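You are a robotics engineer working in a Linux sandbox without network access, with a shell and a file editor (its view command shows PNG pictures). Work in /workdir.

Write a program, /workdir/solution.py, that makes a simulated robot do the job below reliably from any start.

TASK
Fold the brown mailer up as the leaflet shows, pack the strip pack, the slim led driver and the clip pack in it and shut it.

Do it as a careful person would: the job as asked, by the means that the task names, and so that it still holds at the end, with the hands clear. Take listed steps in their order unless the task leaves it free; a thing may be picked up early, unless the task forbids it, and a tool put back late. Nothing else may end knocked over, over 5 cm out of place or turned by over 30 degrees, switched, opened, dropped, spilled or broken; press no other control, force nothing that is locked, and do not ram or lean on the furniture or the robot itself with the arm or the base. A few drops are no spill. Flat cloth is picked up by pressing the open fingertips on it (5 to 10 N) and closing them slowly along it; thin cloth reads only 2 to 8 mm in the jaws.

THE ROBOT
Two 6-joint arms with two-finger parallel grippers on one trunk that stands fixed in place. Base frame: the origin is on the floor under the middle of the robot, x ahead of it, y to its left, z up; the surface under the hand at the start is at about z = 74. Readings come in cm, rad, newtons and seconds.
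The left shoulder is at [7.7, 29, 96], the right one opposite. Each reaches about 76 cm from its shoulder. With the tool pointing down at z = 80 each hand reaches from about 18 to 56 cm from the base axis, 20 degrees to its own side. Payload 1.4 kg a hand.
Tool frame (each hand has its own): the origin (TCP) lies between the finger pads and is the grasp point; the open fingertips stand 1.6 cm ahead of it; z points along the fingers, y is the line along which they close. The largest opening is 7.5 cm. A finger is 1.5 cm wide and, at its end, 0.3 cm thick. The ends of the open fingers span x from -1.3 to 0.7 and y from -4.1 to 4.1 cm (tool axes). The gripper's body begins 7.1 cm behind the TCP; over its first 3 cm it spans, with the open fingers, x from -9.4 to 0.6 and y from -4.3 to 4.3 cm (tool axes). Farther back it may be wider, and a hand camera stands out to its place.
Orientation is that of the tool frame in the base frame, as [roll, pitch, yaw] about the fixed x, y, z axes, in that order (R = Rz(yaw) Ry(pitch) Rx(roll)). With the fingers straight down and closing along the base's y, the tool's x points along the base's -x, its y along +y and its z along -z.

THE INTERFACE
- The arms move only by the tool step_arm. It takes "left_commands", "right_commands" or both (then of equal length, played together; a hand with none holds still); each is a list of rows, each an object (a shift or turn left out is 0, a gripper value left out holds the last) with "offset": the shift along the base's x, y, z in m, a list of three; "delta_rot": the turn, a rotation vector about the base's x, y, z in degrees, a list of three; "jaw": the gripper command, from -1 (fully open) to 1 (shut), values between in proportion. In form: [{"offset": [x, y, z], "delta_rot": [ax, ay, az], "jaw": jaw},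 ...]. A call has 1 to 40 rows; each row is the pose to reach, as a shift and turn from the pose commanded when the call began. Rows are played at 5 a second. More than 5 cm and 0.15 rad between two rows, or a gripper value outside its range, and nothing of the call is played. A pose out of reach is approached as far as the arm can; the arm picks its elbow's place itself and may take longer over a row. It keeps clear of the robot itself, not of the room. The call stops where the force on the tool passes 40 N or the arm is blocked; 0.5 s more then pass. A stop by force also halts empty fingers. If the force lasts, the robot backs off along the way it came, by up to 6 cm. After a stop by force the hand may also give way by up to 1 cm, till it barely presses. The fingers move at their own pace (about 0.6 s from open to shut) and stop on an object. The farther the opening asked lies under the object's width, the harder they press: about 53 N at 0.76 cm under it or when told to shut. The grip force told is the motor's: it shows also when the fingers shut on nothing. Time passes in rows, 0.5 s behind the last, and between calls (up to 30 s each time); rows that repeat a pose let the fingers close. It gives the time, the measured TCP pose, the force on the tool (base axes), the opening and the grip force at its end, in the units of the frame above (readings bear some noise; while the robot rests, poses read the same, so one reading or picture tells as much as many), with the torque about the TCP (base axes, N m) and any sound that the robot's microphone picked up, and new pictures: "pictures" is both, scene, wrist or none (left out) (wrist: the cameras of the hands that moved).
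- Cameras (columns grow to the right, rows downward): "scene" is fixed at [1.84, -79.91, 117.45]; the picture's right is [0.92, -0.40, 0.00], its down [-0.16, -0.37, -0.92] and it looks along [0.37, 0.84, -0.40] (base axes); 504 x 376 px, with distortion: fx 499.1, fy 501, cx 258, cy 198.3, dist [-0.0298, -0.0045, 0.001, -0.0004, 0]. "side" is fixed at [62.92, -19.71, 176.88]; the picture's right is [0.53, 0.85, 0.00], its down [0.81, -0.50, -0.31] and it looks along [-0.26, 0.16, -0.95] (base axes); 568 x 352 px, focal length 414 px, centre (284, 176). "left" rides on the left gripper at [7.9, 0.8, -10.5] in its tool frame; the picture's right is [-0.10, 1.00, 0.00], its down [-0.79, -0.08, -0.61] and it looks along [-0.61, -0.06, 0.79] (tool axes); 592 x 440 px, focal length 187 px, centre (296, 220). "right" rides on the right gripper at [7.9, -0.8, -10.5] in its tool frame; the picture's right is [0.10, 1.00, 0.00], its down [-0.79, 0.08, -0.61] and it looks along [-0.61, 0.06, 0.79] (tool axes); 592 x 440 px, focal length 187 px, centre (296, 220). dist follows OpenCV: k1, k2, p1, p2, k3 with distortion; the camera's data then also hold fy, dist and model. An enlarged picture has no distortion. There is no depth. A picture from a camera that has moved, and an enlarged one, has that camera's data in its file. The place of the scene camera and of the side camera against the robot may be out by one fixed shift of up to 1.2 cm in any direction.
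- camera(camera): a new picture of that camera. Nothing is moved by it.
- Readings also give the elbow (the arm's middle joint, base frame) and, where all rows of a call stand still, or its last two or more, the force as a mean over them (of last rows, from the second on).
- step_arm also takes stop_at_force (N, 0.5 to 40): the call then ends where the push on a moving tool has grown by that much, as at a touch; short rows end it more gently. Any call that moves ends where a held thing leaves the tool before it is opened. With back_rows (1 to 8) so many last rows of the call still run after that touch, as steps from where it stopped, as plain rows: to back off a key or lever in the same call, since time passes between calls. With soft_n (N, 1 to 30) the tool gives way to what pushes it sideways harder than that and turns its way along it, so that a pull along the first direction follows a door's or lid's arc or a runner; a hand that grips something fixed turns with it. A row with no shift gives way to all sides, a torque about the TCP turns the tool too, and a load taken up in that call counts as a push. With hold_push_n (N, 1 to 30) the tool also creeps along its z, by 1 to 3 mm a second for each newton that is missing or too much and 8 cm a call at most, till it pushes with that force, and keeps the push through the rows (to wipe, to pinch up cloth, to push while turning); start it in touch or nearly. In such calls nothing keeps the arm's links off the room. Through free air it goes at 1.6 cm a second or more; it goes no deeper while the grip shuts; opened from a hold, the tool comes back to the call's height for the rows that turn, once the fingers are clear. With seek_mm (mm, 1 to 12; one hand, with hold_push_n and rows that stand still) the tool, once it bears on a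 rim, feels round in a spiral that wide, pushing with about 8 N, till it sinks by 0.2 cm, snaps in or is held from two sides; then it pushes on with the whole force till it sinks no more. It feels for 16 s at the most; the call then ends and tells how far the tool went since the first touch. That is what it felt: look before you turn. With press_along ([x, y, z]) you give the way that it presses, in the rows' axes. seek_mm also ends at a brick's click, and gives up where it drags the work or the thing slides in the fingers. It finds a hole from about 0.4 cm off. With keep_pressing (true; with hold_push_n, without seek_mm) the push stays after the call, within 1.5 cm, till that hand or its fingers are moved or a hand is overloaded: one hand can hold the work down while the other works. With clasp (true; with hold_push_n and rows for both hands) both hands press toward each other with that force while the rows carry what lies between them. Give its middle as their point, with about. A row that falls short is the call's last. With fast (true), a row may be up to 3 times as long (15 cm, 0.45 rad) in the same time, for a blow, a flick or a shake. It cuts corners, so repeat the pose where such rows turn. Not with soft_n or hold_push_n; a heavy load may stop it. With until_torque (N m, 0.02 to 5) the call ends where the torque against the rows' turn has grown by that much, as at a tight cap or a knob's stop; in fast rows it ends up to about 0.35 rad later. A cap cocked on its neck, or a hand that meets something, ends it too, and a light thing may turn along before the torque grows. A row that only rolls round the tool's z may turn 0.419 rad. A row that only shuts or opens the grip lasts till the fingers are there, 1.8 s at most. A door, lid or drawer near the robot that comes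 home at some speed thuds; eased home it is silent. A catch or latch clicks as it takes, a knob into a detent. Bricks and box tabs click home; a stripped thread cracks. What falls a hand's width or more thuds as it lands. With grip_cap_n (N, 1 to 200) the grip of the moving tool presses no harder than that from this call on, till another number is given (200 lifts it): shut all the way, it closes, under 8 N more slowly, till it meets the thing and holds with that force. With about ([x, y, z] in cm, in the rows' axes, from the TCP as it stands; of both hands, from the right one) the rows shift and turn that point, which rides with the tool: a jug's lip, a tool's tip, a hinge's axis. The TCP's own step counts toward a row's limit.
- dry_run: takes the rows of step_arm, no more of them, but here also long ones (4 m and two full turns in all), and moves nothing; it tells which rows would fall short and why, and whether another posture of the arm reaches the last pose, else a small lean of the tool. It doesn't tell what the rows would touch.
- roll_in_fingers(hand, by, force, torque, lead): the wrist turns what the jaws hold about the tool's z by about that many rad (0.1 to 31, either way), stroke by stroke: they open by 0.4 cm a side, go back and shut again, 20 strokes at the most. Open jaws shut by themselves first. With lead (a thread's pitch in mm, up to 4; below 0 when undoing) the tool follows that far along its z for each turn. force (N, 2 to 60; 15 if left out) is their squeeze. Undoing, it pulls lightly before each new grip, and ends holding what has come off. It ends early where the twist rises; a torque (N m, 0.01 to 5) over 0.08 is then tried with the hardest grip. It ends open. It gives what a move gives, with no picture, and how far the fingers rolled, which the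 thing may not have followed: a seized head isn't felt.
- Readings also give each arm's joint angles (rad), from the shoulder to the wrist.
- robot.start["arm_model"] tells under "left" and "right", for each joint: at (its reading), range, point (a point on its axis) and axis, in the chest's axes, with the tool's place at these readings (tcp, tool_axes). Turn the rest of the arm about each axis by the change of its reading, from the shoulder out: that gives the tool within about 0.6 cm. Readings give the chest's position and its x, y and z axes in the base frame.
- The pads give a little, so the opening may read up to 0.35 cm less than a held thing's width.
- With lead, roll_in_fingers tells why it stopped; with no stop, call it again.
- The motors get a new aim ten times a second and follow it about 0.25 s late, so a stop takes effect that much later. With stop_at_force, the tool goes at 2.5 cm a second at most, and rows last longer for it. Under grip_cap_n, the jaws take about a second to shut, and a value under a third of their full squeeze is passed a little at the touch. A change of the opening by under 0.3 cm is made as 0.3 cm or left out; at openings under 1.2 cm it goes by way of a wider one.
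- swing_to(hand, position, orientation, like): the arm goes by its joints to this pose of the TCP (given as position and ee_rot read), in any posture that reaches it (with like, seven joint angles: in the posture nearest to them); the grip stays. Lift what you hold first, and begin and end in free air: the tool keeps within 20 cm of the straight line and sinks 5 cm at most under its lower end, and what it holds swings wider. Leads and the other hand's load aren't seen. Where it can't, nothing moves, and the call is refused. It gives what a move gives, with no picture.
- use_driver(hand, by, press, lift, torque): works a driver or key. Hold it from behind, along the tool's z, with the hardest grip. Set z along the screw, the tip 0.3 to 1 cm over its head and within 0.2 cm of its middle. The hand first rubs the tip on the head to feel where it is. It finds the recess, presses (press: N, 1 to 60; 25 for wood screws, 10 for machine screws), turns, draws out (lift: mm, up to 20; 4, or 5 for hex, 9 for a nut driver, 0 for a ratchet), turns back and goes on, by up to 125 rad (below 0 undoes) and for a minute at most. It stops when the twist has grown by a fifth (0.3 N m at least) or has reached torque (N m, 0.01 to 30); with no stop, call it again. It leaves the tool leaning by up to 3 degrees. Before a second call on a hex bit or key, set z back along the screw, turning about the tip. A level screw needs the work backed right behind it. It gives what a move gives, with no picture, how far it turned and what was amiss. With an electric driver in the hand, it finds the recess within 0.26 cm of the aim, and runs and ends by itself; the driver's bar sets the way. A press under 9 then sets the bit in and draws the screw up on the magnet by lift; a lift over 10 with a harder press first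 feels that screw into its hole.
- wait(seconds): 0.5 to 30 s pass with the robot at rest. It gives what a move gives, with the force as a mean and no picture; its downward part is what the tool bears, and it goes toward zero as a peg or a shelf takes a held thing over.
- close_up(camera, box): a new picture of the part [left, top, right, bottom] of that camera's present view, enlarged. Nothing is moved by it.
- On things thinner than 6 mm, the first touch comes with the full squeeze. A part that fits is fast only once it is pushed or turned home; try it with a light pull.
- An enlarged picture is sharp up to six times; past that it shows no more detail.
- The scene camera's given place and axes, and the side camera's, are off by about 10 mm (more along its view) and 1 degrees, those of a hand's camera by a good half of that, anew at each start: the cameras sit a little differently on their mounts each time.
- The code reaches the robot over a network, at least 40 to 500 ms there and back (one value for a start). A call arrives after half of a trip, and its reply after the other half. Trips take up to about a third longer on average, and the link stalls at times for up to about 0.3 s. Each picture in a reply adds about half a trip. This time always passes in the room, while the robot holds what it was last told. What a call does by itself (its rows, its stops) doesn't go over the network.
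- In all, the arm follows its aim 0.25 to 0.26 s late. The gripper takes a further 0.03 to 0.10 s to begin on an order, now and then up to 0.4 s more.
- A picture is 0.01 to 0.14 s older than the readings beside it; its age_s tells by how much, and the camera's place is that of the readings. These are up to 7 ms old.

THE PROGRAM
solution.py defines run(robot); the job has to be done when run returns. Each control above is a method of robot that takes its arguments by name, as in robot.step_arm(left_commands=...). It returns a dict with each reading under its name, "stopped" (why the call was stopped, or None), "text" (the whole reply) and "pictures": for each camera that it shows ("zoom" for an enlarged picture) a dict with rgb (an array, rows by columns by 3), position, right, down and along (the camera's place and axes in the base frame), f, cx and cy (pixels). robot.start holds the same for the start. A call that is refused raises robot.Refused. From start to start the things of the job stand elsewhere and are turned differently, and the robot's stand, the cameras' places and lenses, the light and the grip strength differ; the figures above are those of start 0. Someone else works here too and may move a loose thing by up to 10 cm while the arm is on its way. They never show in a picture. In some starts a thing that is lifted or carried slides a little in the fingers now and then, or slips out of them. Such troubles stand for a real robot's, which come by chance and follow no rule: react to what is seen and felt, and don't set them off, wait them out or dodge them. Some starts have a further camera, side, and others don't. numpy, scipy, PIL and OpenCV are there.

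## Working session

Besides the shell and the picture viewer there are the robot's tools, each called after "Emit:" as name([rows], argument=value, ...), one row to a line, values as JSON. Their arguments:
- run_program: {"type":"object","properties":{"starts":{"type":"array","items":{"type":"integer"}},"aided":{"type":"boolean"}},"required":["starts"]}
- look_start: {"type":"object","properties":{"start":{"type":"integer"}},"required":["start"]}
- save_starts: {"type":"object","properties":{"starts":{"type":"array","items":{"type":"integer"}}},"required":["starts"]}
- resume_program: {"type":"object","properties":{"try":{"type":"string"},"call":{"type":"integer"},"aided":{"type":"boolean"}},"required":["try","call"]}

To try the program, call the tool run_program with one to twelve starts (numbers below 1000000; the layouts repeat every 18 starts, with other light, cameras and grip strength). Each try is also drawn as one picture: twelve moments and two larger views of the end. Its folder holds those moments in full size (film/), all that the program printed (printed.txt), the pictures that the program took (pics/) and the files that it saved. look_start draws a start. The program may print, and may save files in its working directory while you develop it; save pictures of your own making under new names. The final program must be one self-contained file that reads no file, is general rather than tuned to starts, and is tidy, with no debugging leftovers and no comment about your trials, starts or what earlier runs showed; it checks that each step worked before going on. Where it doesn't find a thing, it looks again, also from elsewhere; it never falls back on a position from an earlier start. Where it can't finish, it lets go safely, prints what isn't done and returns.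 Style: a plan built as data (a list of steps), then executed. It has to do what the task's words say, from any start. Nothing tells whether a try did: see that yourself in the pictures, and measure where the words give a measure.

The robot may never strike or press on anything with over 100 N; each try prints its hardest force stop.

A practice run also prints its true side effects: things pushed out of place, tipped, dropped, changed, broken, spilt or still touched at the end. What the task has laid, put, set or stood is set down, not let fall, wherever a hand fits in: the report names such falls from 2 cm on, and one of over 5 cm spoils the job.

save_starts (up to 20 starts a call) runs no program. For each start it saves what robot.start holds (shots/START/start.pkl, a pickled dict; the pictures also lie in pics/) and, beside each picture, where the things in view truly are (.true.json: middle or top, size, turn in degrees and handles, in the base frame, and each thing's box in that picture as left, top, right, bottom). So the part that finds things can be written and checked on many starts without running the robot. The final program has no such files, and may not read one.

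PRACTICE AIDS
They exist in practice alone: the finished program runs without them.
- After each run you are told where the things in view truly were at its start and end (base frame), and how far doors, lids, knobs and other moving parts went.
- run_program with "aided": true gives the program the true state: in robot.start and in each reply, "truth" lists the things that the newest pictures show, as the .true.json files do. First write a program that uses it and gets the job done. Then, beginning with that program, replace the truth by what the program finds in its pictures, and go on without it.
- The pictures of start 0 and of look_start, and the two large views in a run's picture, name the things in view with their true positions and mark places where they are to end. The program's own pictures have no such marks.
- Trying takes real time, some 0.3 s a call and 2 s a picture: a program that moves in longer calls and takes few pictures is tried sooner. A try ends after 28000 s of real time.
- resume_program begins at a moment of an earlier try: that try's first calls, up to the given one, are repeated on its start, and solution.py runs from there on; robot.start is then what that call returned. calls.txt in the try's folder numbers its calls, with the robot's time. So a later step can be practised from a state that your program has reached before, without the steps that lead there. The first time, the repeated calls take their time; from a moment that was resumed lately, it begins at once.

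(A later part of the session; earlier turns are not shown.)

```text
truly, parts that move: brown mailer left front ear turns from 90 (shut) to 0 (open) degrees: -0 at the start, -0 to 172 on the way, 89.5 at the end; brown mailer right front ear turns from 90 (shut) to 0 (open) degrees: -0 at the start, -0 to 172 on the way, 89.5 at the end; brown mailer right outer wall turns from 90 (shut) to 0 (open) degrees: -0 at the start, -0.2 to 90.4 on the way, 89.6 at the end; brown mailer right wall top turns from 90 (shut) to 0 (open) degrees: 0 at the start, 0 to 98.3 on the way, 91.6 at the end; brown mailer left outer wall turns from 90 (shut) to 0 (open) degrees: -0 at the start, -0 to 90.4 on the way, 89.6 at the end; brown mailer left wall top turns from 90 (shut) to 0 (open) degrees: 0 at the start, 0 to 99.7 on the way, 91.7 at the end; brown mailer right inner wall turns from 90 (shut) to 0 (open) degrees: 0 at the start, 0 to 110.4 on the way, 87.8 at the end; brown mailer left inner wall turns from 90 (shut) to 0 (open) degrees: 0 at the start, 0 to 109.5 on the way, 87.7 at the end

start 771137: the program ran to its end; ended at 677 s after 385 calls; force stops 0; side effects: none; picture: runs/117_start771137/film.png
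truly, at the start (base frame, cm): brown mailer middle [34.4, 8.9, 74.1], turned -122.0 degrees; strip pack middle [42.6, -25.0, 74.8], turned -41.0 degrees; brown mailer inside top [34.7, 8.7, 74.3], turned -122.0 degrees; slim led driver middle [37.8, 47.9, 74.9], turned 158.0 degrees; clip pack middle [35.7, 34.1, 74.8], turned -96.0 degrees; brown mailer right outer wall middle [27.4, -2.3, 74.1], turned to -0.0 degrees (shut 90.0, open 0.0); brown mailer right wall top middle [25.5, -5.5, 74.1], turned to 0.0 degrees (shut 90.0, open 0.0); brown mailer right inner wall middle [23.6, -8.6, 74.1], turned to 0.0 degrees (shut 90.0, open 0.0); brown mailer right front ear middle [20.2, 3.4, 74.1], turned to -0.0 degrees (shut 90.0, open 0.0); brown mailer right back ear middle [35.8, -6.2, 74.1], turned to 0.0 degrees (shut 90.0, open 0.0); brown mailer left front ear middle [32.9, 24.0, 74.1], turned to -0.0 degrees (shut 90.0, open 0.0); brown mailer front wall middle [26.5, 13.7, 74.1], turned to 0.0 degrees (shut 90.0, open 0.0); brown mailer back wall middle [42.3, 4.1, 74.1], turned to -0.0 degrees (shut 90.0, open 0.0); brown mailer left outer wall middle [41.3, 20.2, 74.1], turned to -0.0 degrees (shut 90.0, open 0.0); brown mailer right lid wing middle [44.2, -10.2, 74.1], turned to 0.0 degrees (shut 90.0, open 0.0); brown mailer left wall top middle [43.2, 23.3, 74.1], turned to 0.0 degrees (shut 90.0, open 0.0)
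truly, at the end (base frame, cm): brown mailer middle [40.5, 0.4, 74.1], turned -86.0 degrees; strip pack middle [38.0, 0.2, 75.1], turned 93.0 degrees; slim led driver middle [43.6, 3.0, 75.2], turned 97.0 degrees; clip pack middle [43.4, -3.9, 75.1], turned -176.0 degrees; brown mailer right wall top middle [41.2, -9.1, 80.8], turned to 91.2 degrees (shut 90.0, open 0.0); brown mailer left wall top middle [39.9, 9.9, 80.8], turned to 92.0 degrees (shut 90.0, open 0.0); brown mailer right front ear middle [37.9, -9.3, 77.4], turned to 89.5 degrees (shut 90.0, open 0.0); brown mailer left front ear middle [36.6, 9.7, 77.4], turned to 89.5 degrees (shut 90.0, open 0.0); brown mailer right outer wall middle [41.2, -9.4, 77.5], turned to 89.6 degrees (shut 90.0, open 0.0); brown mailer left outer wall middle [39.9, 10.2, 77.5], turned to 89.6 degrees (shut 90.0, open 0.0); brown mailer right lid wing middle [41.2, -7.7, 78.2], turned to 103.0 degrees (shut 90.0, open 0.0); brown mailer right inner wall middle [41.1, -8.7, 77.5], turned to 88.2 degrees (shut 90.0, open 0.0); brown mailer left lid wing middle [40.1, 8.7, 78.2], turned to 99.8 degrees (shut 90.0, open 0.0); brown mailer left inner wall middle [39.9, 9.5, 77.5], turned to 87.3 degrees (shut 90.0, open 0.0); brown mailer left back ear middle [43.1, 10.1, 77.3], turned to 89.5 degrees (shut 90.0, open 0.0); brown mailer lid middle [40.6, 0.4, 80.6], turned to 91.2 degrees (shut 90.0, open 0.0)
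truly, parts that move: brown mailer right outer wall turns from 90 (shut) to 0 (open) degrees: -0 at the start, -0.1 to 90.4 on the way, 89.6 at the end; brown mailer right wall top turns from 90 (shut) to 0 (open) degrees: 0 at the start, 0 to 99.6 on the way, 91.2 at the end; brown mailer right inner wall turns from 90 (shut) to 0 (open) degrees: 0 at the start, 0 to 103.9 on the way, 88.2 at the end; brown mailer right front ear turns from 90 (shut) to 0 (open) degrees: -0 at the start, -0 to 172 on the way, 89.5 at the end; brown mailer right back ear turns from 90 (shut) to 0 (open) degrees: 0 at the start, -79.3 to 172 on the way, 89.5 at the end; brown mailer left front ear turns from 90 (shut) to 0 (open) degrees: -0 at the start, -0 to 172 on the way, 89.5 at the end; brown mailer front wall turns from 90 (shut) to 0 (open) degrees: 0 at the start, 0 to 89.7 on the way, 89.2 at the end; brown mailer back wall turns from 90 (shut) to 0 (open) degrees: -0 at the start, -0 to 161.9 on the way, 91.1 at the end
```

```bash
cd /workdir && wc -c runs/117_*/printed.txt | tail -1; cat > tmp/ends.py <<'E'
import sys,glob,cv2,numpy as np
r=int(sys.argv[1]);ims=[]
for d in sorted(glob.glob('/workdir/runs/%03d_*'%r)):
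    P=sorted(glob.glob(d+'/pics/*.png'),key=lambda f:int(f.split('/')[-1].split('_')[0]))
    row=[]
    for k in (-8,-7,-1):
        im=cv2.imread(P[k])[20:260,150:430].copy()
        cv2.putText(im,d.split('start')[-1]+' '+P[k].split('/')[-1][:-4],(4,14),0,.45,(0,255,255),1)
        row.append(cv2.resize(im,(240,206),interpolation=cv2.INTER_AREA))
    ims.append(np.hstack(row))
while len(ims)%2: ims.append(ims[0]*0)
cv2.imwrite('/workdir/tmp/ends.png',np.vstack([np.hstack(ims[i:i+2]) for i in range(0,len(ims),2)]))
E
python3 tmp/ends.py 117; grep -v "step_arm$\|camera$\|dry_run$" runs/117_start94510/calls.txt | head
```

```text
0 total
```

View /workdir/tmp/ends.png

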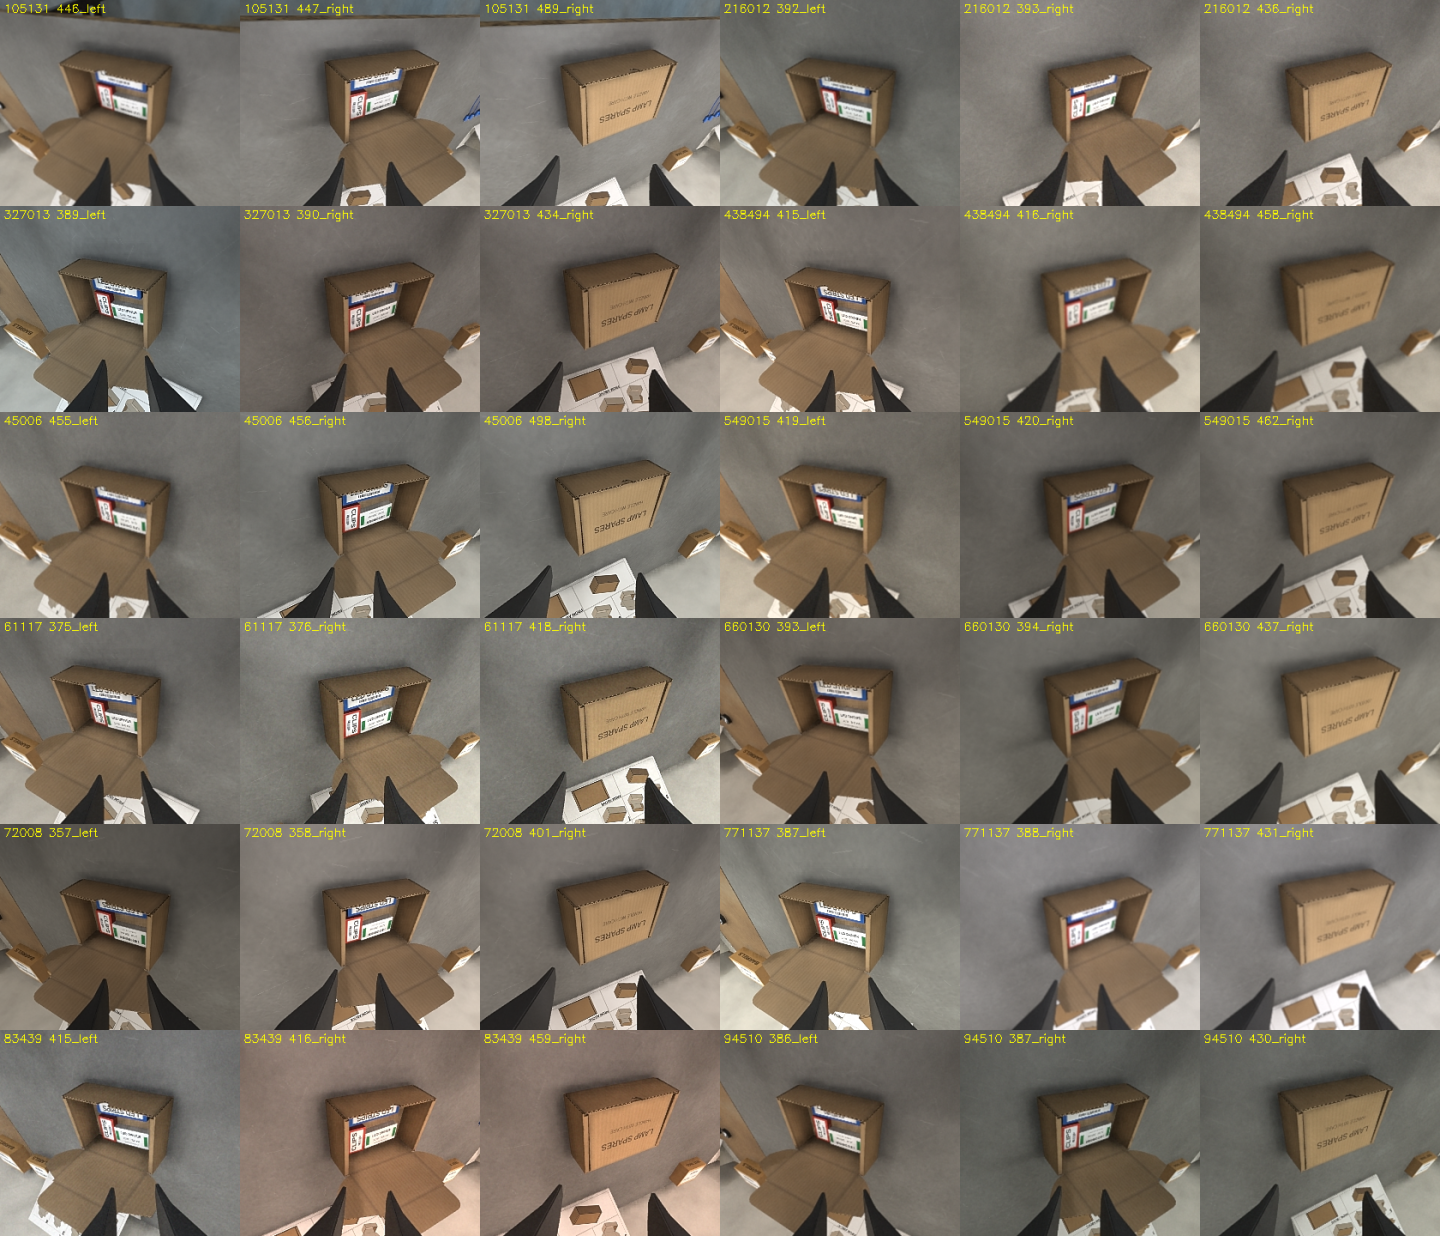

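```bash
cd /workdir && for d in 117_start94510 117_start72008 117_start771137; do echo $d; python3 - runs/$d/calls.txt <<'E'
import sys,itertools
L=[l.split() for l in open(sys.argv[1]) if l[0].isdigit()]
print(' '.join('%s%d@%s'%(k[0],len(g),g[0][0]) if k=='step_arm' else k[0]*len(g) for k,g in ((k,list(g)) for k,g in itertools.groupby(L,key=lambda l:l[-1]))))
E
done
```

```text
117_start94510
s1@1 cc s1@4 cc s1@7 cc s1@10 cc s1@13 cc s1@16 cc s1@19 cc s1@22 cc s1@25 c s1@27 c s1@29 c s1@31 c d s1@34 c s1@36 c s3@38 c s6@42 c s1@49 cc s10@52 cc s3@64 cc s10@69 cc s9@81 cc s6@92 cc s4@100 cc s8@106 cc s10@116 cc s1@128 cc s1@131 cc s7@134 cc s8@143 cc s7@153 cc s4@162 cc s6@168 cc s6@176 cc s14@184 cc s10@200 cc s6@212 cc s14@220 cc s7@236 cc s1@245 cc d s1@249 c s1@251 c s3@253 c s1@257 c s4@259 c s9@264 cc d s1@276 c s1@278 c s3@280 c s1@284 c s4@286 c s2@291 cc d s1@296 c s1@298 c s6@300 c s1@307 cc d s1@311 c s1@313 c s3@315 c s1@319 c s4@321 c s2@326 cc s10@330 cc s8@342 cc s13@352 cc s13@367 cc s1@382
117_start72008
s1@1 cc s1@4 cc s1@7 cc s1@10 cc s1@13 cc s1@16 cc s1@19 cc s1@22 cc s1@25 c s1@27 c s1@29 c s1@31 c s1@33 c s1@35 c d s1@38 c s1@40 c s3@42 c s6@46 c s1@53 cc s10@56 cc s9@68 cc s6@79 cc s4@87 cc s8@93 cc s13@103 cc s1@118 cc s1@121 cc s7@124 cc s8@133 cc s7@143 cc s4@152 cc s6@158 cc s6@166 cc s13@174 cc s10@189 cc s6@201 cc s14@209 cc s7@225 cc s1@234 cc d s1@238 c s1@240 c s3@242 c s1@246 c s4@248 c s9@253 cc d s1@265 c s1@267 c s3@269 c s1@273 c s4@275 c s2@280 cc d s1@285 c s1@287 c s3@289 c s1@293 c s4@295 c s2@300 cc s10@304 cc s8@316 cc s13@326 cc s13@341 cc s1@356
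117_start771137
s1@1 cc s1@4 cc s1@7 cc s1@10 cc s1@13 cc s1@16 cc s1@19 cc s1@22 cc s1@25 c s1@27 c s1@29 c s1@31 c d s1@34 c s1@36 c s3@38 c s6@42 c s1@49 c s1@51 c d s1@54 c s1@56 c s9@58 c s1@68 cc s10@71 cc s3@83 cc s10@88 cc s9@100 cc s6@111 cc s4@119 cc s8@125 cc s11@135 cc s1@148 cc s1@151 cc s7@154 cc s8@163 cc s7@173 cc s4@182 cc s6@188 cc s6@196 cc s13@204 cc s10@219 cc s6@231 cc s13@239 cc s7@254 cc s1@263 cc d s1@267 c s1@269 c s3@271 c s1@275 c s4@277 c s9@282 cc d s1@294 c s1@296 c s3@298 c s1@302 c s4@304 c s2@309 cc d s1@314 c s1@316 c s3@318 c s1@322 c s4@324 c s2@329 cc s10@333 cc s8@345 cc s13@355 cc s13@370 cc s1@385
```

```bash
cd /workdir && cmp solution.py /tmp/solution_117.py && echo same && wc -l solution.py && python3 -m py_compile solution.py && echo compiled && grep -nE "open\(|pickle|truth|np\.load|imread|imwrite" solution.py | head -20; ls; ls -d tries/* 2>/dev/null | tail -15
```

```text
same
1946 solution.py
compiled
F
L
LID
M
P
R
S
TR
__pycache__
build.py
dev
pics
runs
shots
solution.py
src
start0
states
states2
sub.py
tmp
```

```bash
cd /workdir && ls runs | tail -15; d=$(ls -d runs/*117*94510* runs/117*/*94510* 2>/dev/null | head -1); echo $d; ls $d; sed -n 175,205p $d/calls.txt; sed -n 290,315p $d/calls.txt
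```

```text
114_start1028
115_start1028
116_start1028
117_start105131
117_start216012
117_start327013
117_start438494
117_start45006
117_start549015
117_start61117
117_start660130
117_start72008
117_start771137
117_start83439
117_start94510
runs/117_start94510
calls.txt
film
film.png
pics
printed.txt
solution.py
175 324.8 s camera
176 327.8 s step_arm
177 332.0 s step_arm
178 333.4 s step_arm
179 336.2 s step_arm
180 339.6 s step_arm
181 341.1 s step_arm
182 341.4 s camera
183 341.8 s camera
184 345.3 s step_arm
185 348.3 s step_arm
186 351.5 s step_arm
187 353.9 s step_arm
188 355.2 s step_arm
189 356.9 s step_arm
190 358.9 s step_arm
191 359.8 s step_arm
192 361.1 s step_arm
193 362.7 s step_arm
194 364.5 s step_arm
195 366.1 s step_arm
196 367.4 s step_arm
197 368.8 s step_arm
198 369.1 s camera
199 369.4 s camera
200 370.9 s step_arm
201 372.1 s step_arm
202 374.3 s step_arm
203 375.4 s step_arm
204 376.6 s step_arm
205 378.0 s step_arm
290 528.0 s camera
291 532.2 s step_arm
292 533.1 s step_arm
293 533.4 s camera
294 533.8 s camera
295 534.4 s dry_run
296 538.2 s step_arm
297 538.4 s camera
298 540.0 s step_arm
299 540.2 s camera
300 541.6 s step_arm
301 544.2 s step_arm
302 550.4 s step_arm
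303 552.0 s step_arm
304 554.2 s step_arm
305 557.8 s step_arm
306 558.0 s camera
307 560.4 s step_arm
308 560.7 s camera
309 561.1 s camera
310 561.6 s dry_run
311 565.4 s step_arm
312 565.7 s camera
313 567.3 s step_arm
314 567.5 s camera
315 568.9 s step_arm
```

```bash
cd /workdir && cat > solution.py <<'EOF'
def run(robot):
    s = robot.start
    print('stopped:', s.get('stopped'))
    print(s.get('text', '')[:1500])
EOF
grep -n "def play" -A60 /tmp/solution_117.py | head -100
```

```text
668:    def play(self, rows, widths, **options):
669-        """Plays rows of poses as the robot reads them. Tells whether it stopped at a touch.
670-
671-        It goes on after a slip, a jolt to the hand that rests, or a row that falls a little short.
672-        """
673-        hitches, resting = 0, [hand for hand in SIDE if hand not in rows]
674-        while any(rows.values()):
675-            commands = {}
676-            for hand, way in rows.items():
677-                commands[hand + '_commands'] = [self.command(hand, frame) for frame in way[:40]]
678-                for row, width in zip(commands[hand + '_commands'], widths.get(hand, [])):
679-                    row['jaw'] = float(np.clip(1 - 2 * width / OPEN, -1, 1))
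680-            reply = self.call('step_arm', **commands, **options)
681-            stopped = reply['stopped'] or ''
682-            short = re.search(r'out of reach.*?row (\d+) \((.*?short by ([\d.]+) cm and ([\d.]+) rad)', reply['text'])
683-            jolted = any(f'({hand} hand): the force on the tool passed its limit' in stopped for hand in resting)
684-            hitches += bool(stopped or short)
685-            if 'now the measured one' in stopped:
686-                count = len(next(iter(rows.values())))
687-                rows = {hand: rows.get(hand, [self.aims[hand]] * count) for hand in SIDE}
688-            self.aims.update({hand: self.read(hand) if stopped or short else way[:40][-1]
689-                              for hand, way in rows.items()})
690-            if not stopped and not short:
691-                done = 40
692-            elif 'as much as was asked' in stopped:
693-                return True
694-            elif 'left the tool' in stopped and hitches < 20 or jolted and hitches < 3:
695-                done = int(re.search(r'row (\d+)', stopped).group(1)) - 1
696-            elif not stopped and float(short.group(3)) < 3.5 and float(short.group(4)) < 0.12 and hitches < 8:
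697-                done = int(short.group(1))
698-            else:
699-                raise Trouble(stopped or short.group(2))
700-            bridge, _ = self.lay_out({hand: way[done:done + 1] for hand, way in rows.items()}, 4)
701-            widths = {hand: [*np.repeat(way[done:done + 1], len(bridge[hand])), *way[done + 1:]]
702-                      for hand, way in widths.items()}
703-            rows = {hand: bridge[hand] + way[done + 1:] for hand, way in rows.items()}
704-        return False
705-
706-    def lay_out(self, ways, step):
707-        """Rows from the present aims through the ways' poses, and the row at which each is reached."""
708-        rows, last, marks = {hand: [] for hand in ways}, dict(self.aims), []
709-        for goals in zip(*ways.values()):
710-            count = 1
711-            for hand, goal in zip(ways, goals):
712-                axes = [self.arms[hand].between(last[hand], goal, share)[:3, :3] for share in np.linspace(0, 1, 7)]
713-                turn = 6 * max(np.linalg.norm(rotation_vector(b @ a.T)) for a, b in zip(axes, axes[1:]))
714-                distance = np.linalg.norm(goal[:3, 3] - last[hand][:3, 3])
715-                count = max(count, int(np.ceil(max(distance / step, turn / 0.12) - 1e-6)))
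716-            for hand, goal in zip(ways, goals):
717-                rows[hand] += [self.arms[hand].between(last[hand], goal, (k + 1) / count) for k in range(count)]
718-                last[hand] = goal
719-            marks.append(len(rows[hand]) - 1)
720-        return rows, marks
721-
722-    def reaches(self, hand, way):
723-        """Whether the robot would follow a way of true poses in the room."""
724-        rows = self.lay_out({hand: [self.arms[hand].told(frame) for frame in way]}, 4)[0][hand]
725-        commands = [self.command(hand, frame) for frame in rows[::-1 - len(rows) // 40][::-1]]
726-        return 'fall short' not in self.call('dry_run', **{hand + '_commands': commands})['text']
727-
728-    def travel(self, ways, widths=None, step=2.5, hold=0, **options):
```

Emit:
resume_program(try="117_start94510", call=190)

```text
start 94510: the program ran to its end; ended at 359 s after 0 calls; force stops 0; side effects: mailer left front ear is still touched; mailer left back ear is still touched; mailer right side is still touched; mailer right inner is still touched; picture: runs/118_start94510/film.png
truly, at the start (base frame, cm): brown mailer middle [35.2, 0.4, 74.1], turned -97.0 degrees; strip pack middle [47.4, -32.2, 74.8], turned 11.0 degrees; brown mailer inside top [35.6, 0.4, 74.3], turned -97.0 degrees; slim led driver middle [47.4, 36.4, 74.9], turned 14.0 degrees; clip pack middle [45.1, 49.2, 74.8], turned -107.0 degrees; brown mailer right front ear middle [24.8, -10.6, 74.1], turned to -0.0 degrees (shut 90.0, open 0.0); brown mailer front wall middle [26.1, 1.5, 74.1], turned to 0.0 degrees (shut 90.0, open 0.0); brown mailer right outer wall middle [33.7, -12.7, 74.1], turned to -0.0 degrees (shut 90.0, open 0.0); brown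 mailer right wall top middle [33.3, -16.4, 74.1], turned to 0.0 degrees (shut 90.0, open 0.0); brown mailer left front ear middle [27.6, 13.5, 74.1], turned to -0.0 degrees (shut 90.0, open 0.0); brown mailer right inner wall middle [32.9, -20.0, 74.1], turned to 0.0 degrees (shut 90.0, open 0.0); brown mailer left wall top middle [37.2, 17.2, 74.1], turned to 0.0 degrees (shut 90.0, open 0.0); brown mailer left outer wall middle [36.8, 13.5, 74.1], turned to -0.0 degrees (shut 90.0, open 0.0); brown mailer left inner wall middle [37.6, 20.8, 74.1], turned to 0.0 degrees (shut 90.0, open 0.0); brown mailer right back ear middle [42.9, -12.7, 74.1], turned to 0.0 degrees (shut 90.0, open 0.0); brown mailer back wall middle [44.5, -0.6, 74.1], turned to -0.0 degrees (shut 90.0, open 0.0)
truly, at the end (base frame, cm): brown mailer middle [41.2, 0.9, 74.2], turned -91.0 degrees; strip pack middle [40.3, -36.4, 74.8], turned 0.0 degrees; brown mailer inside top [41.6, 0.9, 74.3], turned -91.0 degrees; slim led driver middle [47.4, 36.4, 74.9], turned 14.0 degrees; clip pack middle [45.1, 49.2, 74.8], turned -107.0 degrees; brown mailer right outer wall middle [41.0, -8.9, 77.5], turned to 89.9 degrees (shut 90.0, open 0.0); brown mailer right inner wall middle [41.0, -8.3, 77.8], turned to 109.2 degrees (shut 90.0, open 0.0); brown mailer right front ear middle [37.7, -8.5, 77.4], turned to 89.6 degrees (shut 90.0, open 0.0); brown mailer left front ear middle [38.0, 10.3, 77.4], turned to 92.4 degrees (shut 90.0, open 0.0); brown mailer left back ear middle [44.7, 10.2, 77.4], turned to 92.4 degrees (shut 90.0, open 0.0); brown mailer right wall top middle [41.0, -8.6, 81.0], turned to 70.9 degrees (shut 90.0, open 0.0); brown mailer left outer wall middle [41.4, 14.1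, 74.2], turned to 0.1 degrees (shut 90.0, open 0.0); brown mailer right back ear middle [44.4, -8.7, 77.4], turned to 89.6 degrees (shut 90.0, open 0.0); brown mailer left wall top middle [41.5, 17.8, 74.2], turned to -0.0 degrees (shut 90.0, open 0.0); brown mailer front wall middle [35.2, 1.0, 77.5], turned to 88.8 degrees (shut 90.0, open 0.0); brown mailer back wall middle [47.2, 0.8, 77.5], turned to 88.5 degrees (shut 90.0, open 0.0)
truly, parts that move: brown mailer right front ear turns from 90 (shut) to 0 (open) degrees: -0 at the start, -0 to 172 on the way, 89.6 at the end; brown mailer front wall turns from 90 (shut) to 0 (open) degrees: 0 at the start, 0 to 90.1 on the way, 88.8 at the end; brown mailer right outer wall turns from 90 (shut) to 0 (open) degrees: -0 at the start, -0.1 to 90.4 on the way, 89.9 at the end; brown mailer right wall top turns from 90 (shut) to 0 (open) degrees: 0 at the start, 0 to 99.4 on the way, 70.9 at the end; brown mailer left front ear turns from 90 (shut) to 0 (open) degrees: -0 at the start, -0 to 172 on the way, 92.4 at the end; brown mailer right inner wall turns from 90 (shut) to 0 (open) degrees: 0 at the start, 0 to 109.2 on the way, 109.2 at the end; brown mailer left wall top turns from 90 (shut) to 0 (open) degrees: 0 at the start, 0 to 0 on the way, -0 at the end; brown mailer left outer wall turns from 90 (shut) to 0 (open) degrees: -0 at the start, -0 to 0.5 on the way, 0.1 at the end
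stopped: None
clock: 358.9
left_position: [40.75, 8.87, 77.51]
left_ee_rot: [3.065, 0.678, 3.007]
left_force: [0.3, 1.9, 2.8]
left_ft_torque: [-0.17, 0.15, -0.06]
left_width: 0.23
left_grasp_force: 53.6
left_joint angles: [0.66, 0.518, 0.0, 2.18, -0.129, 1.96, 0.436]
left_elbow: [17.92, 20.8, 118.91]
right_position: [39.7, -8.98, 76.34]
right_ee_rot: [3.138, 0.414, -3.123]
right_force: [-2.7, -1.2, 4.2]
right_ft_torque: [-0.09, 0.02, 0.01]
right_width: 0.9
right_grasp_force: 13.4
right_joint angles: [0.592, 0.595, 0.0, 1.988, 0.204, 1.787, 0.532]
right_elbow: [19.89, -20.59, 117.89]
right joints allow a turn about the tool's z of: [1.571, -0.873]
chest position: [0.01, -0.01, 95.99]
chest axes: [[1.0, 0.0, 0.0001], [0.0, 1.0, -0.0001], [-0.0001, 0.0001, 1.0]]
```

Emit:
resume_program(try="117_start94510", call=191)

```text
start 94510: the program ran to its end; ended at 360 s after 0 calls; force stops 1, the hardest at 40 N; side effects: mailer left front ear is still touched; mailer left back ear is still touched; mailer right side is still touched; mailer right inner is still touched; picture: runs/119_start94510/film.png
truly, at the start (base frame, cm): brown mailer middle [35.2, 0.4, 74.1], turned -97.0 degrees; strip pack middle [47.4, -32.2, 74.8], turned 11.0 degrees; brown mailer inside top [35.6, 0.4, 74.3], turned -97.0 degrees; slim led driver middle [47.4, 36.4, 74.9], turned 14.0 degrees; clip pack middle [45.1, 49.2, 74.8], turned -107.0 degrees; brown mailer right front ear middle [24.8, -10.6, 74.1], turned to -0.0 degrees (shut 90.0, open 0.0); brown mailer front wall middle [26.1, 1.5, 74.1], turned to 0.0 degrees (shut 90.0, open 0.0); brown mailer right outer wall middle [33.7, -12.7, 74.1], turned to -0.0 degrees (shut 90.0, open 0.0); brown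 mailer right wall top middle [33.3, -16.4, 74.1], turned to 0.0 degrees (shut 90.0, open 0.0); brown mailer left front ear middle [27.6, 13.5, 74.1], turned to -0.0 degrees (shut 90.0, open 0.0); brown mailer right inner wall middle [32.9, -20.0, 74.1], turned to 0.0 degrees (shut 90.0, open 0.0); brown mailer left wall top middle [37.2, 17.2, 74.1], turned to 0.0 degrees (shut 90.0, open 0.0); brown mailer left outer wall middle [36.8, 13.5, 74.1], turned to -0.0 degrees (shut 90.0, open 0.0); brown mailer left inner wall middle [37.6, 20.8, 74.1], turned to 0.0 degrees (shut 90.0, open 0.0); brown mailer right back ear middle [42.9, -12.7, 74.1], turned to 0.0 degrees (shut 90.0, open 0.0); brown mailer back wall middle [44.5, -0.6, 74.1], turned to -0.0 degrees (shut 90.0, open 0.0)
truly, at the end (base frame, cm): brown mailer middle [41.3, 0.7, 74.1], turned -91.0 degrees; strip pack middle [40.3, -36.4, 74.8], turned 0.0 degrees; brown mailer inside top [41.7, 0.7, 74.3], turned -91.0 degrees; slim led driver middle [47.4, 36.4, 74.9], turned 14.0 degrees; clip pack middle [45.1, 49.2, 74.8], turned -107.0 degrees; brown mailer right outer wall middle [41.0, -9.1, 77.5], turned to 90.0 degrees (shut 90.0, open 0.0); brown mailer right inner wall middle [41.0, -8.5, 77.8], turned to 109.8 degrees (shut 90.0, open 0.0); brown mailer right front ear middle [37.6, -8.7, 77.5], turned to 89.6 degrees (shut 90.0, open 0.0); brown mailer left front ear middle [38.0, 10.2, 77.5], turned to 91.3 degrees (shut 90.0, open 0.0); brown mailer left back ear middle [44.9, 10.1, 77.5], turned to 91.2 degrees (shut 90.0, open 0.0); brown mailer left outer wall middle [41.5, 13.9, 74.2], turned to 0.3 degrees (shut 90.0, open 0.0); brown mailer right wall top middle [41.0, -8.8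, 81.0], turned to 70.3 degrees (shut 90.0, open 0.0); brown mailer left wall top middle [41.6, 17.6, 74.2], turned to 0.0 degrees (shut 90.0, open 0.0); brown mailer front wall middle [35.2, 0.9, 77.5], turned to 87.2 degrees (shut 90.0, open 0.0); brown mailer left inner wall middle [41.7, 21.2, 74.2], turned to 0.0 degrees (shut 90.0, open 0.0); brown mailer back wall middle [47.3, 0.6, 77.5], turned to 87.0 degrees (shut 90.0, open 0.0)
truly, parts that move: brown mailer right front ear turns from 90 (shut) to 0 (open) degrees: -0 at the start, -0 to 89.6 on the way, 89.6 at the end; brown mailer front wall turns from 90 (shut) to 0 (open) degrees: 0 at the start, 0 to 88.8 on the way, 87.2 at the end; brown mailer right outer wall turns from 90 (shut) to 0 (open) degrees: -0 at the start, -0 to 90 on the way, 90 at the end; brown mailer right wall top turns from 90 (shut) to 0 (open) degrees: 0 at the start, 0 to 70.9 on the way, 70.3 at the end; brown mailer left front ear turns from 90 (shut) to 0 (open) degrees: -0 at the start, -0 to 92.4 on the way, 91.3 at the end; brown mailer right inner wall turns from 90 (shut) to 0 (open) degrees: 0 at the start, 0 to 109.8 on the way, 109.8 at the end; brown mailer left wall top turns from 90 (shut) to 0 (open) degrees: 0 at the start, 0 to 0 on the way, 0 at the end; brown mailer left outer wall turns from 90 (shut) to 0 (open) degrees: -0 at the start, -0 to 0.3 on the way, 0.3 at the end
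stopped: stopped in row 1 (left hand): the force on the tool passed its limit at 40 N (the readings are from after the stop); the commanded pose is now the measured one
clock: 359.8
left_position: [40.87, 8.84, 77.63]
left_ee_rot: [3.068, 0.681, 3.009]
left_force: [1.3, 0.1, 1.9]
left_mean force: [-1.31, 1.55, 4.72]
left_ft_torque: [-0.1, 0.15, -0.04]
left_width: 0.21
left_grasp_force: 54.3
left_joint angles: [0.658, 0.515, 0.0, 2.178, -0.131, 1.958, 0.435]
left_elbow: [17.9, 20.8, 118.99]
right_position: [39.64, -9.15, 76.17]
right_ee_rot: [-3.138, 0.408, -3.122]
right_force: [-0.6, -0.4, 2.4]
right_mean force: [-2.23, -2.13, 3.96]
right_ft_torque: [-0.14, 0.0, -0.04]
right_width: 0.84
right_grasp_force: 54.3
right_joint angles: [0.592, 0.599, 0.0, 1.988, 0.208, 1.791, 0.534]
right_elbow: [19.99, -20.6, 117.8]
right joints allow a turn about the tool's z of: [1.571, -0.698]
chest position: [0.01, -0.01, 95.99]
chest axes: [[1.0, 0.0, 0.0001], [0.0, 1.0, 0.0], [-0.0001, 0.0, 1.0]]
stops so far: 1, the hardest at 40 N
stopped in row 1 (left hand): the force on the tool passed its limit at 40 N (the readings are from after the stop); the commanded pose is now the measured one
```

```bash
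cd /workdir && grep -n "def lock_side" -A62 /tmp/solution_117.py; grep -n "def squeeze_side" -A40 /tmp/solution_117.py
```

```text
1410:def lock_side(job, hand):
1411-    job.heard = ''
1412-    roll_side(job, hand)
1413-    squeeze_side(job, hand)
1414-    job.angles.update({'front': 88, hand + ' outer': 90, hand + ' top': 90, hand + ' inner': 90})
1415-    seat_side(job, hand)
1416-
1417-
1418-def grip_side(job, hand):
1419-    job.move(hand, astride(9), 3, hold=1)
1420-    job.move(hand, astride(3))
1421-    return job.grip(hand, astride(3), 0.6, 1.3)
1422-
1423-
1424-def hold_locked_side(job, hand):
1425-    require(grip_side(job, hand), 'the locked side could not be gripped')
1426-    job.let_go(OTHER[hand])
1427-
1428-
1429-def centre_box(job, lookout=LOOKOUT):
1430-    """Looks at the box from both sides, and draws it back to the middle if it has been shifted."""
1431-    for _ in range(4):
1432-        job.travel({hand: WORK @ mirrored(hand, lookout) for hand in SIDE}, step=4)
1433-        job.look({'back': (90, 2), 'front': (90, 2)})
1434-        if np.linalg.norm((job.place - WORK)[:3, 3]) < 2.2 and abs(yaw_of(job.place)) < 6:
1435-            return
1436-        hand = max(SIDE, key=lambda hand: job.margin(hand, [astride(3), astride(9)]))
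1437-        if grip_side(job, hand):
1438-            drag(job, hand)
1439-        job.let_go(hand, 3, 8)
1440-    raise Trouble('the box could not be brought to the middle')
1441-
1442-
1443-def let_go_of_box(job, hand):
1444-    job.let_go(hand, 3, 8)
1445-    centre_box(job)
1446-
1447-
1448-# ---------------------------------------------------------------------------------- packing
1449-
1450-SQUEEZE = 20
1451-# For each thing: u and v where it is set down, its turn, the tilt about its length that keeps the
1452-# hand clear of lid and walls, and the slant of the hand on it. v counts toward the driver's side.
1453-BERTHS = {'strip pack': (1.7, 0, -90, 18, 15), 'slim led driver': (2.8, 3.1, -90, 22, 15),
1454-          'clip pack': (2.6, -4.6, 0, 11, 42)}
1455-SEARCH = ((36, 28), (36, -28), (56, 28), (56, -28), (24, 40), (24, -40), (50, 6), (26, 10), (26, -10),
1456-          (46, 46), (46, -46), (50, -10))
1457-BODY = np.array(list(product(np.linspace(-0.5, 0.5, 17), np.linspace(-0.5, 0.5, 7), (0.4, 1))))
1458-
1459-
1460-def hand_for(place):
1461-    return 'left' if place[1, 3] > -4 else 'right'
1462-
1463-
1464-def overlook(x, y):
1465-    """A pose from which the hand's camera sees that part of the table."""
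1466-    tilt = np.interp(x, [24, 36, 60], [-12, 0, 28])
1467-    return tool([np.clip(x + 3, 29, 43), np.clip(y, -44, 44), TABLE + 18], lean(0, tilt), -U)
1468-
1469-
1470-def make_room(job, hand, y):
1471-    if SIDE[hand] * (y - job.true(OTHER[hand])[1, 3]) < 32:
1472-        job.travel({OTHER[hand]: overlook(36, -38 * SIDE[hand])}, step=4)
1376:def squeeze_side(job, hand):
1377-    """Shuts the fingers low on both walls, so that the inner one's tabs ride over the floor."""
1378-    for height, tilt in ((1, 0), (0.6, 12), (0.8, 20), (0.4, 6)):
1379-        job.move(hand, squeezer(8, 4.2, height), 4.2, step=0.5)
1380-        job.move(hand, [squeezer(4, 3, height), squeezer(2, 2, height), squeezer(tilt, 0.9, height)], [3, 2, 0.9],
1381-                 step=0.3)
1382-        if job.grip(hand, squeezer(0, 0.9, height), 0.6, 1.3):
1383-            return
1384-    raise Trouble(f'the {hand} inner wall did not roll down')
1385-
1386-
1387-def seat_side(job, hand):
1388-    """Draws the inner wall's tabs into their slots with a light grip, then presses them home from above."""
1389-    for v in (9.15, 9, 9.3, 9.1, 8.9):
1390-        on_top = tool([-0.5, v, 7.7], lean(0, 20), -U)
1391-        job.move(hand, squeezer(0, 0.9, 1), 0, hold=3, grip_cap_n=12)
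1392-        job.move(hand, shifted(job.aim(hand), -0.7 * UP), step=0.3, hold=2)
1393-        job.move(hand, job.aim(hand), 3, hold=2, grip_cap_n=200)
1394-        job.move(hand, astride(9), step=3)
1395-        job.move(hand, shifted(on_top, UP), 0, hold=2)
1396-        job.look()
1397-        job.move(hand, on_top, step=1)
1398-        job.settle(hand, on_top)
1399-        job.move(hand, shifted(job.aim(hand), -1.9 * UP), step=0.4, hold=2)
1400-        bears = job.at(hand)[2, 3] - job.aim(hand)[2, 3] > 0.35
1401-        job.move(hand, shifted(on_top, 1.5 * UP))
1402-        if bears and job.heard.count('click') >= 2:
1403-            return
1404-        job.move(hand, astride(9), 3, hold=1)
1405-        job.move(hand, [astride(3), squeezer(0, 0.9, 1)], step=1.5)
1406-        job.grip(hand, squeezer(0, 0.9, 1))
1407-    raise Trouble(f'the {hand} tabs did not click home')
1408-
1409-
1410-def lock_side(job, hand):
1411-    job.heard = ''
1412-    roll_side(job, hand)
1413-    squeeze_side(job, hand)
1414-    job.angles.update({'front': 88, hand + ' outer': 90, hand + ' top': 90, hand + ' inner': 90})
1415-    seat_side(job, hand)
1416-
```

```bash
cd /workdir && cp /tmp/solution_117.py solution.py && cmp solution.py runs/117_start94510/solution.py && cmp solution.py runs/117_start771137/solution.py && echo "identical to the program of the last 12 tries" && python3 -m py_compile solution.py && wc -l solution.py && wc -c runs/117_start*/printed.txt | tail -1
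```

```text
identical to the program of the last 12 tries
1946 solution.py
0 total
```

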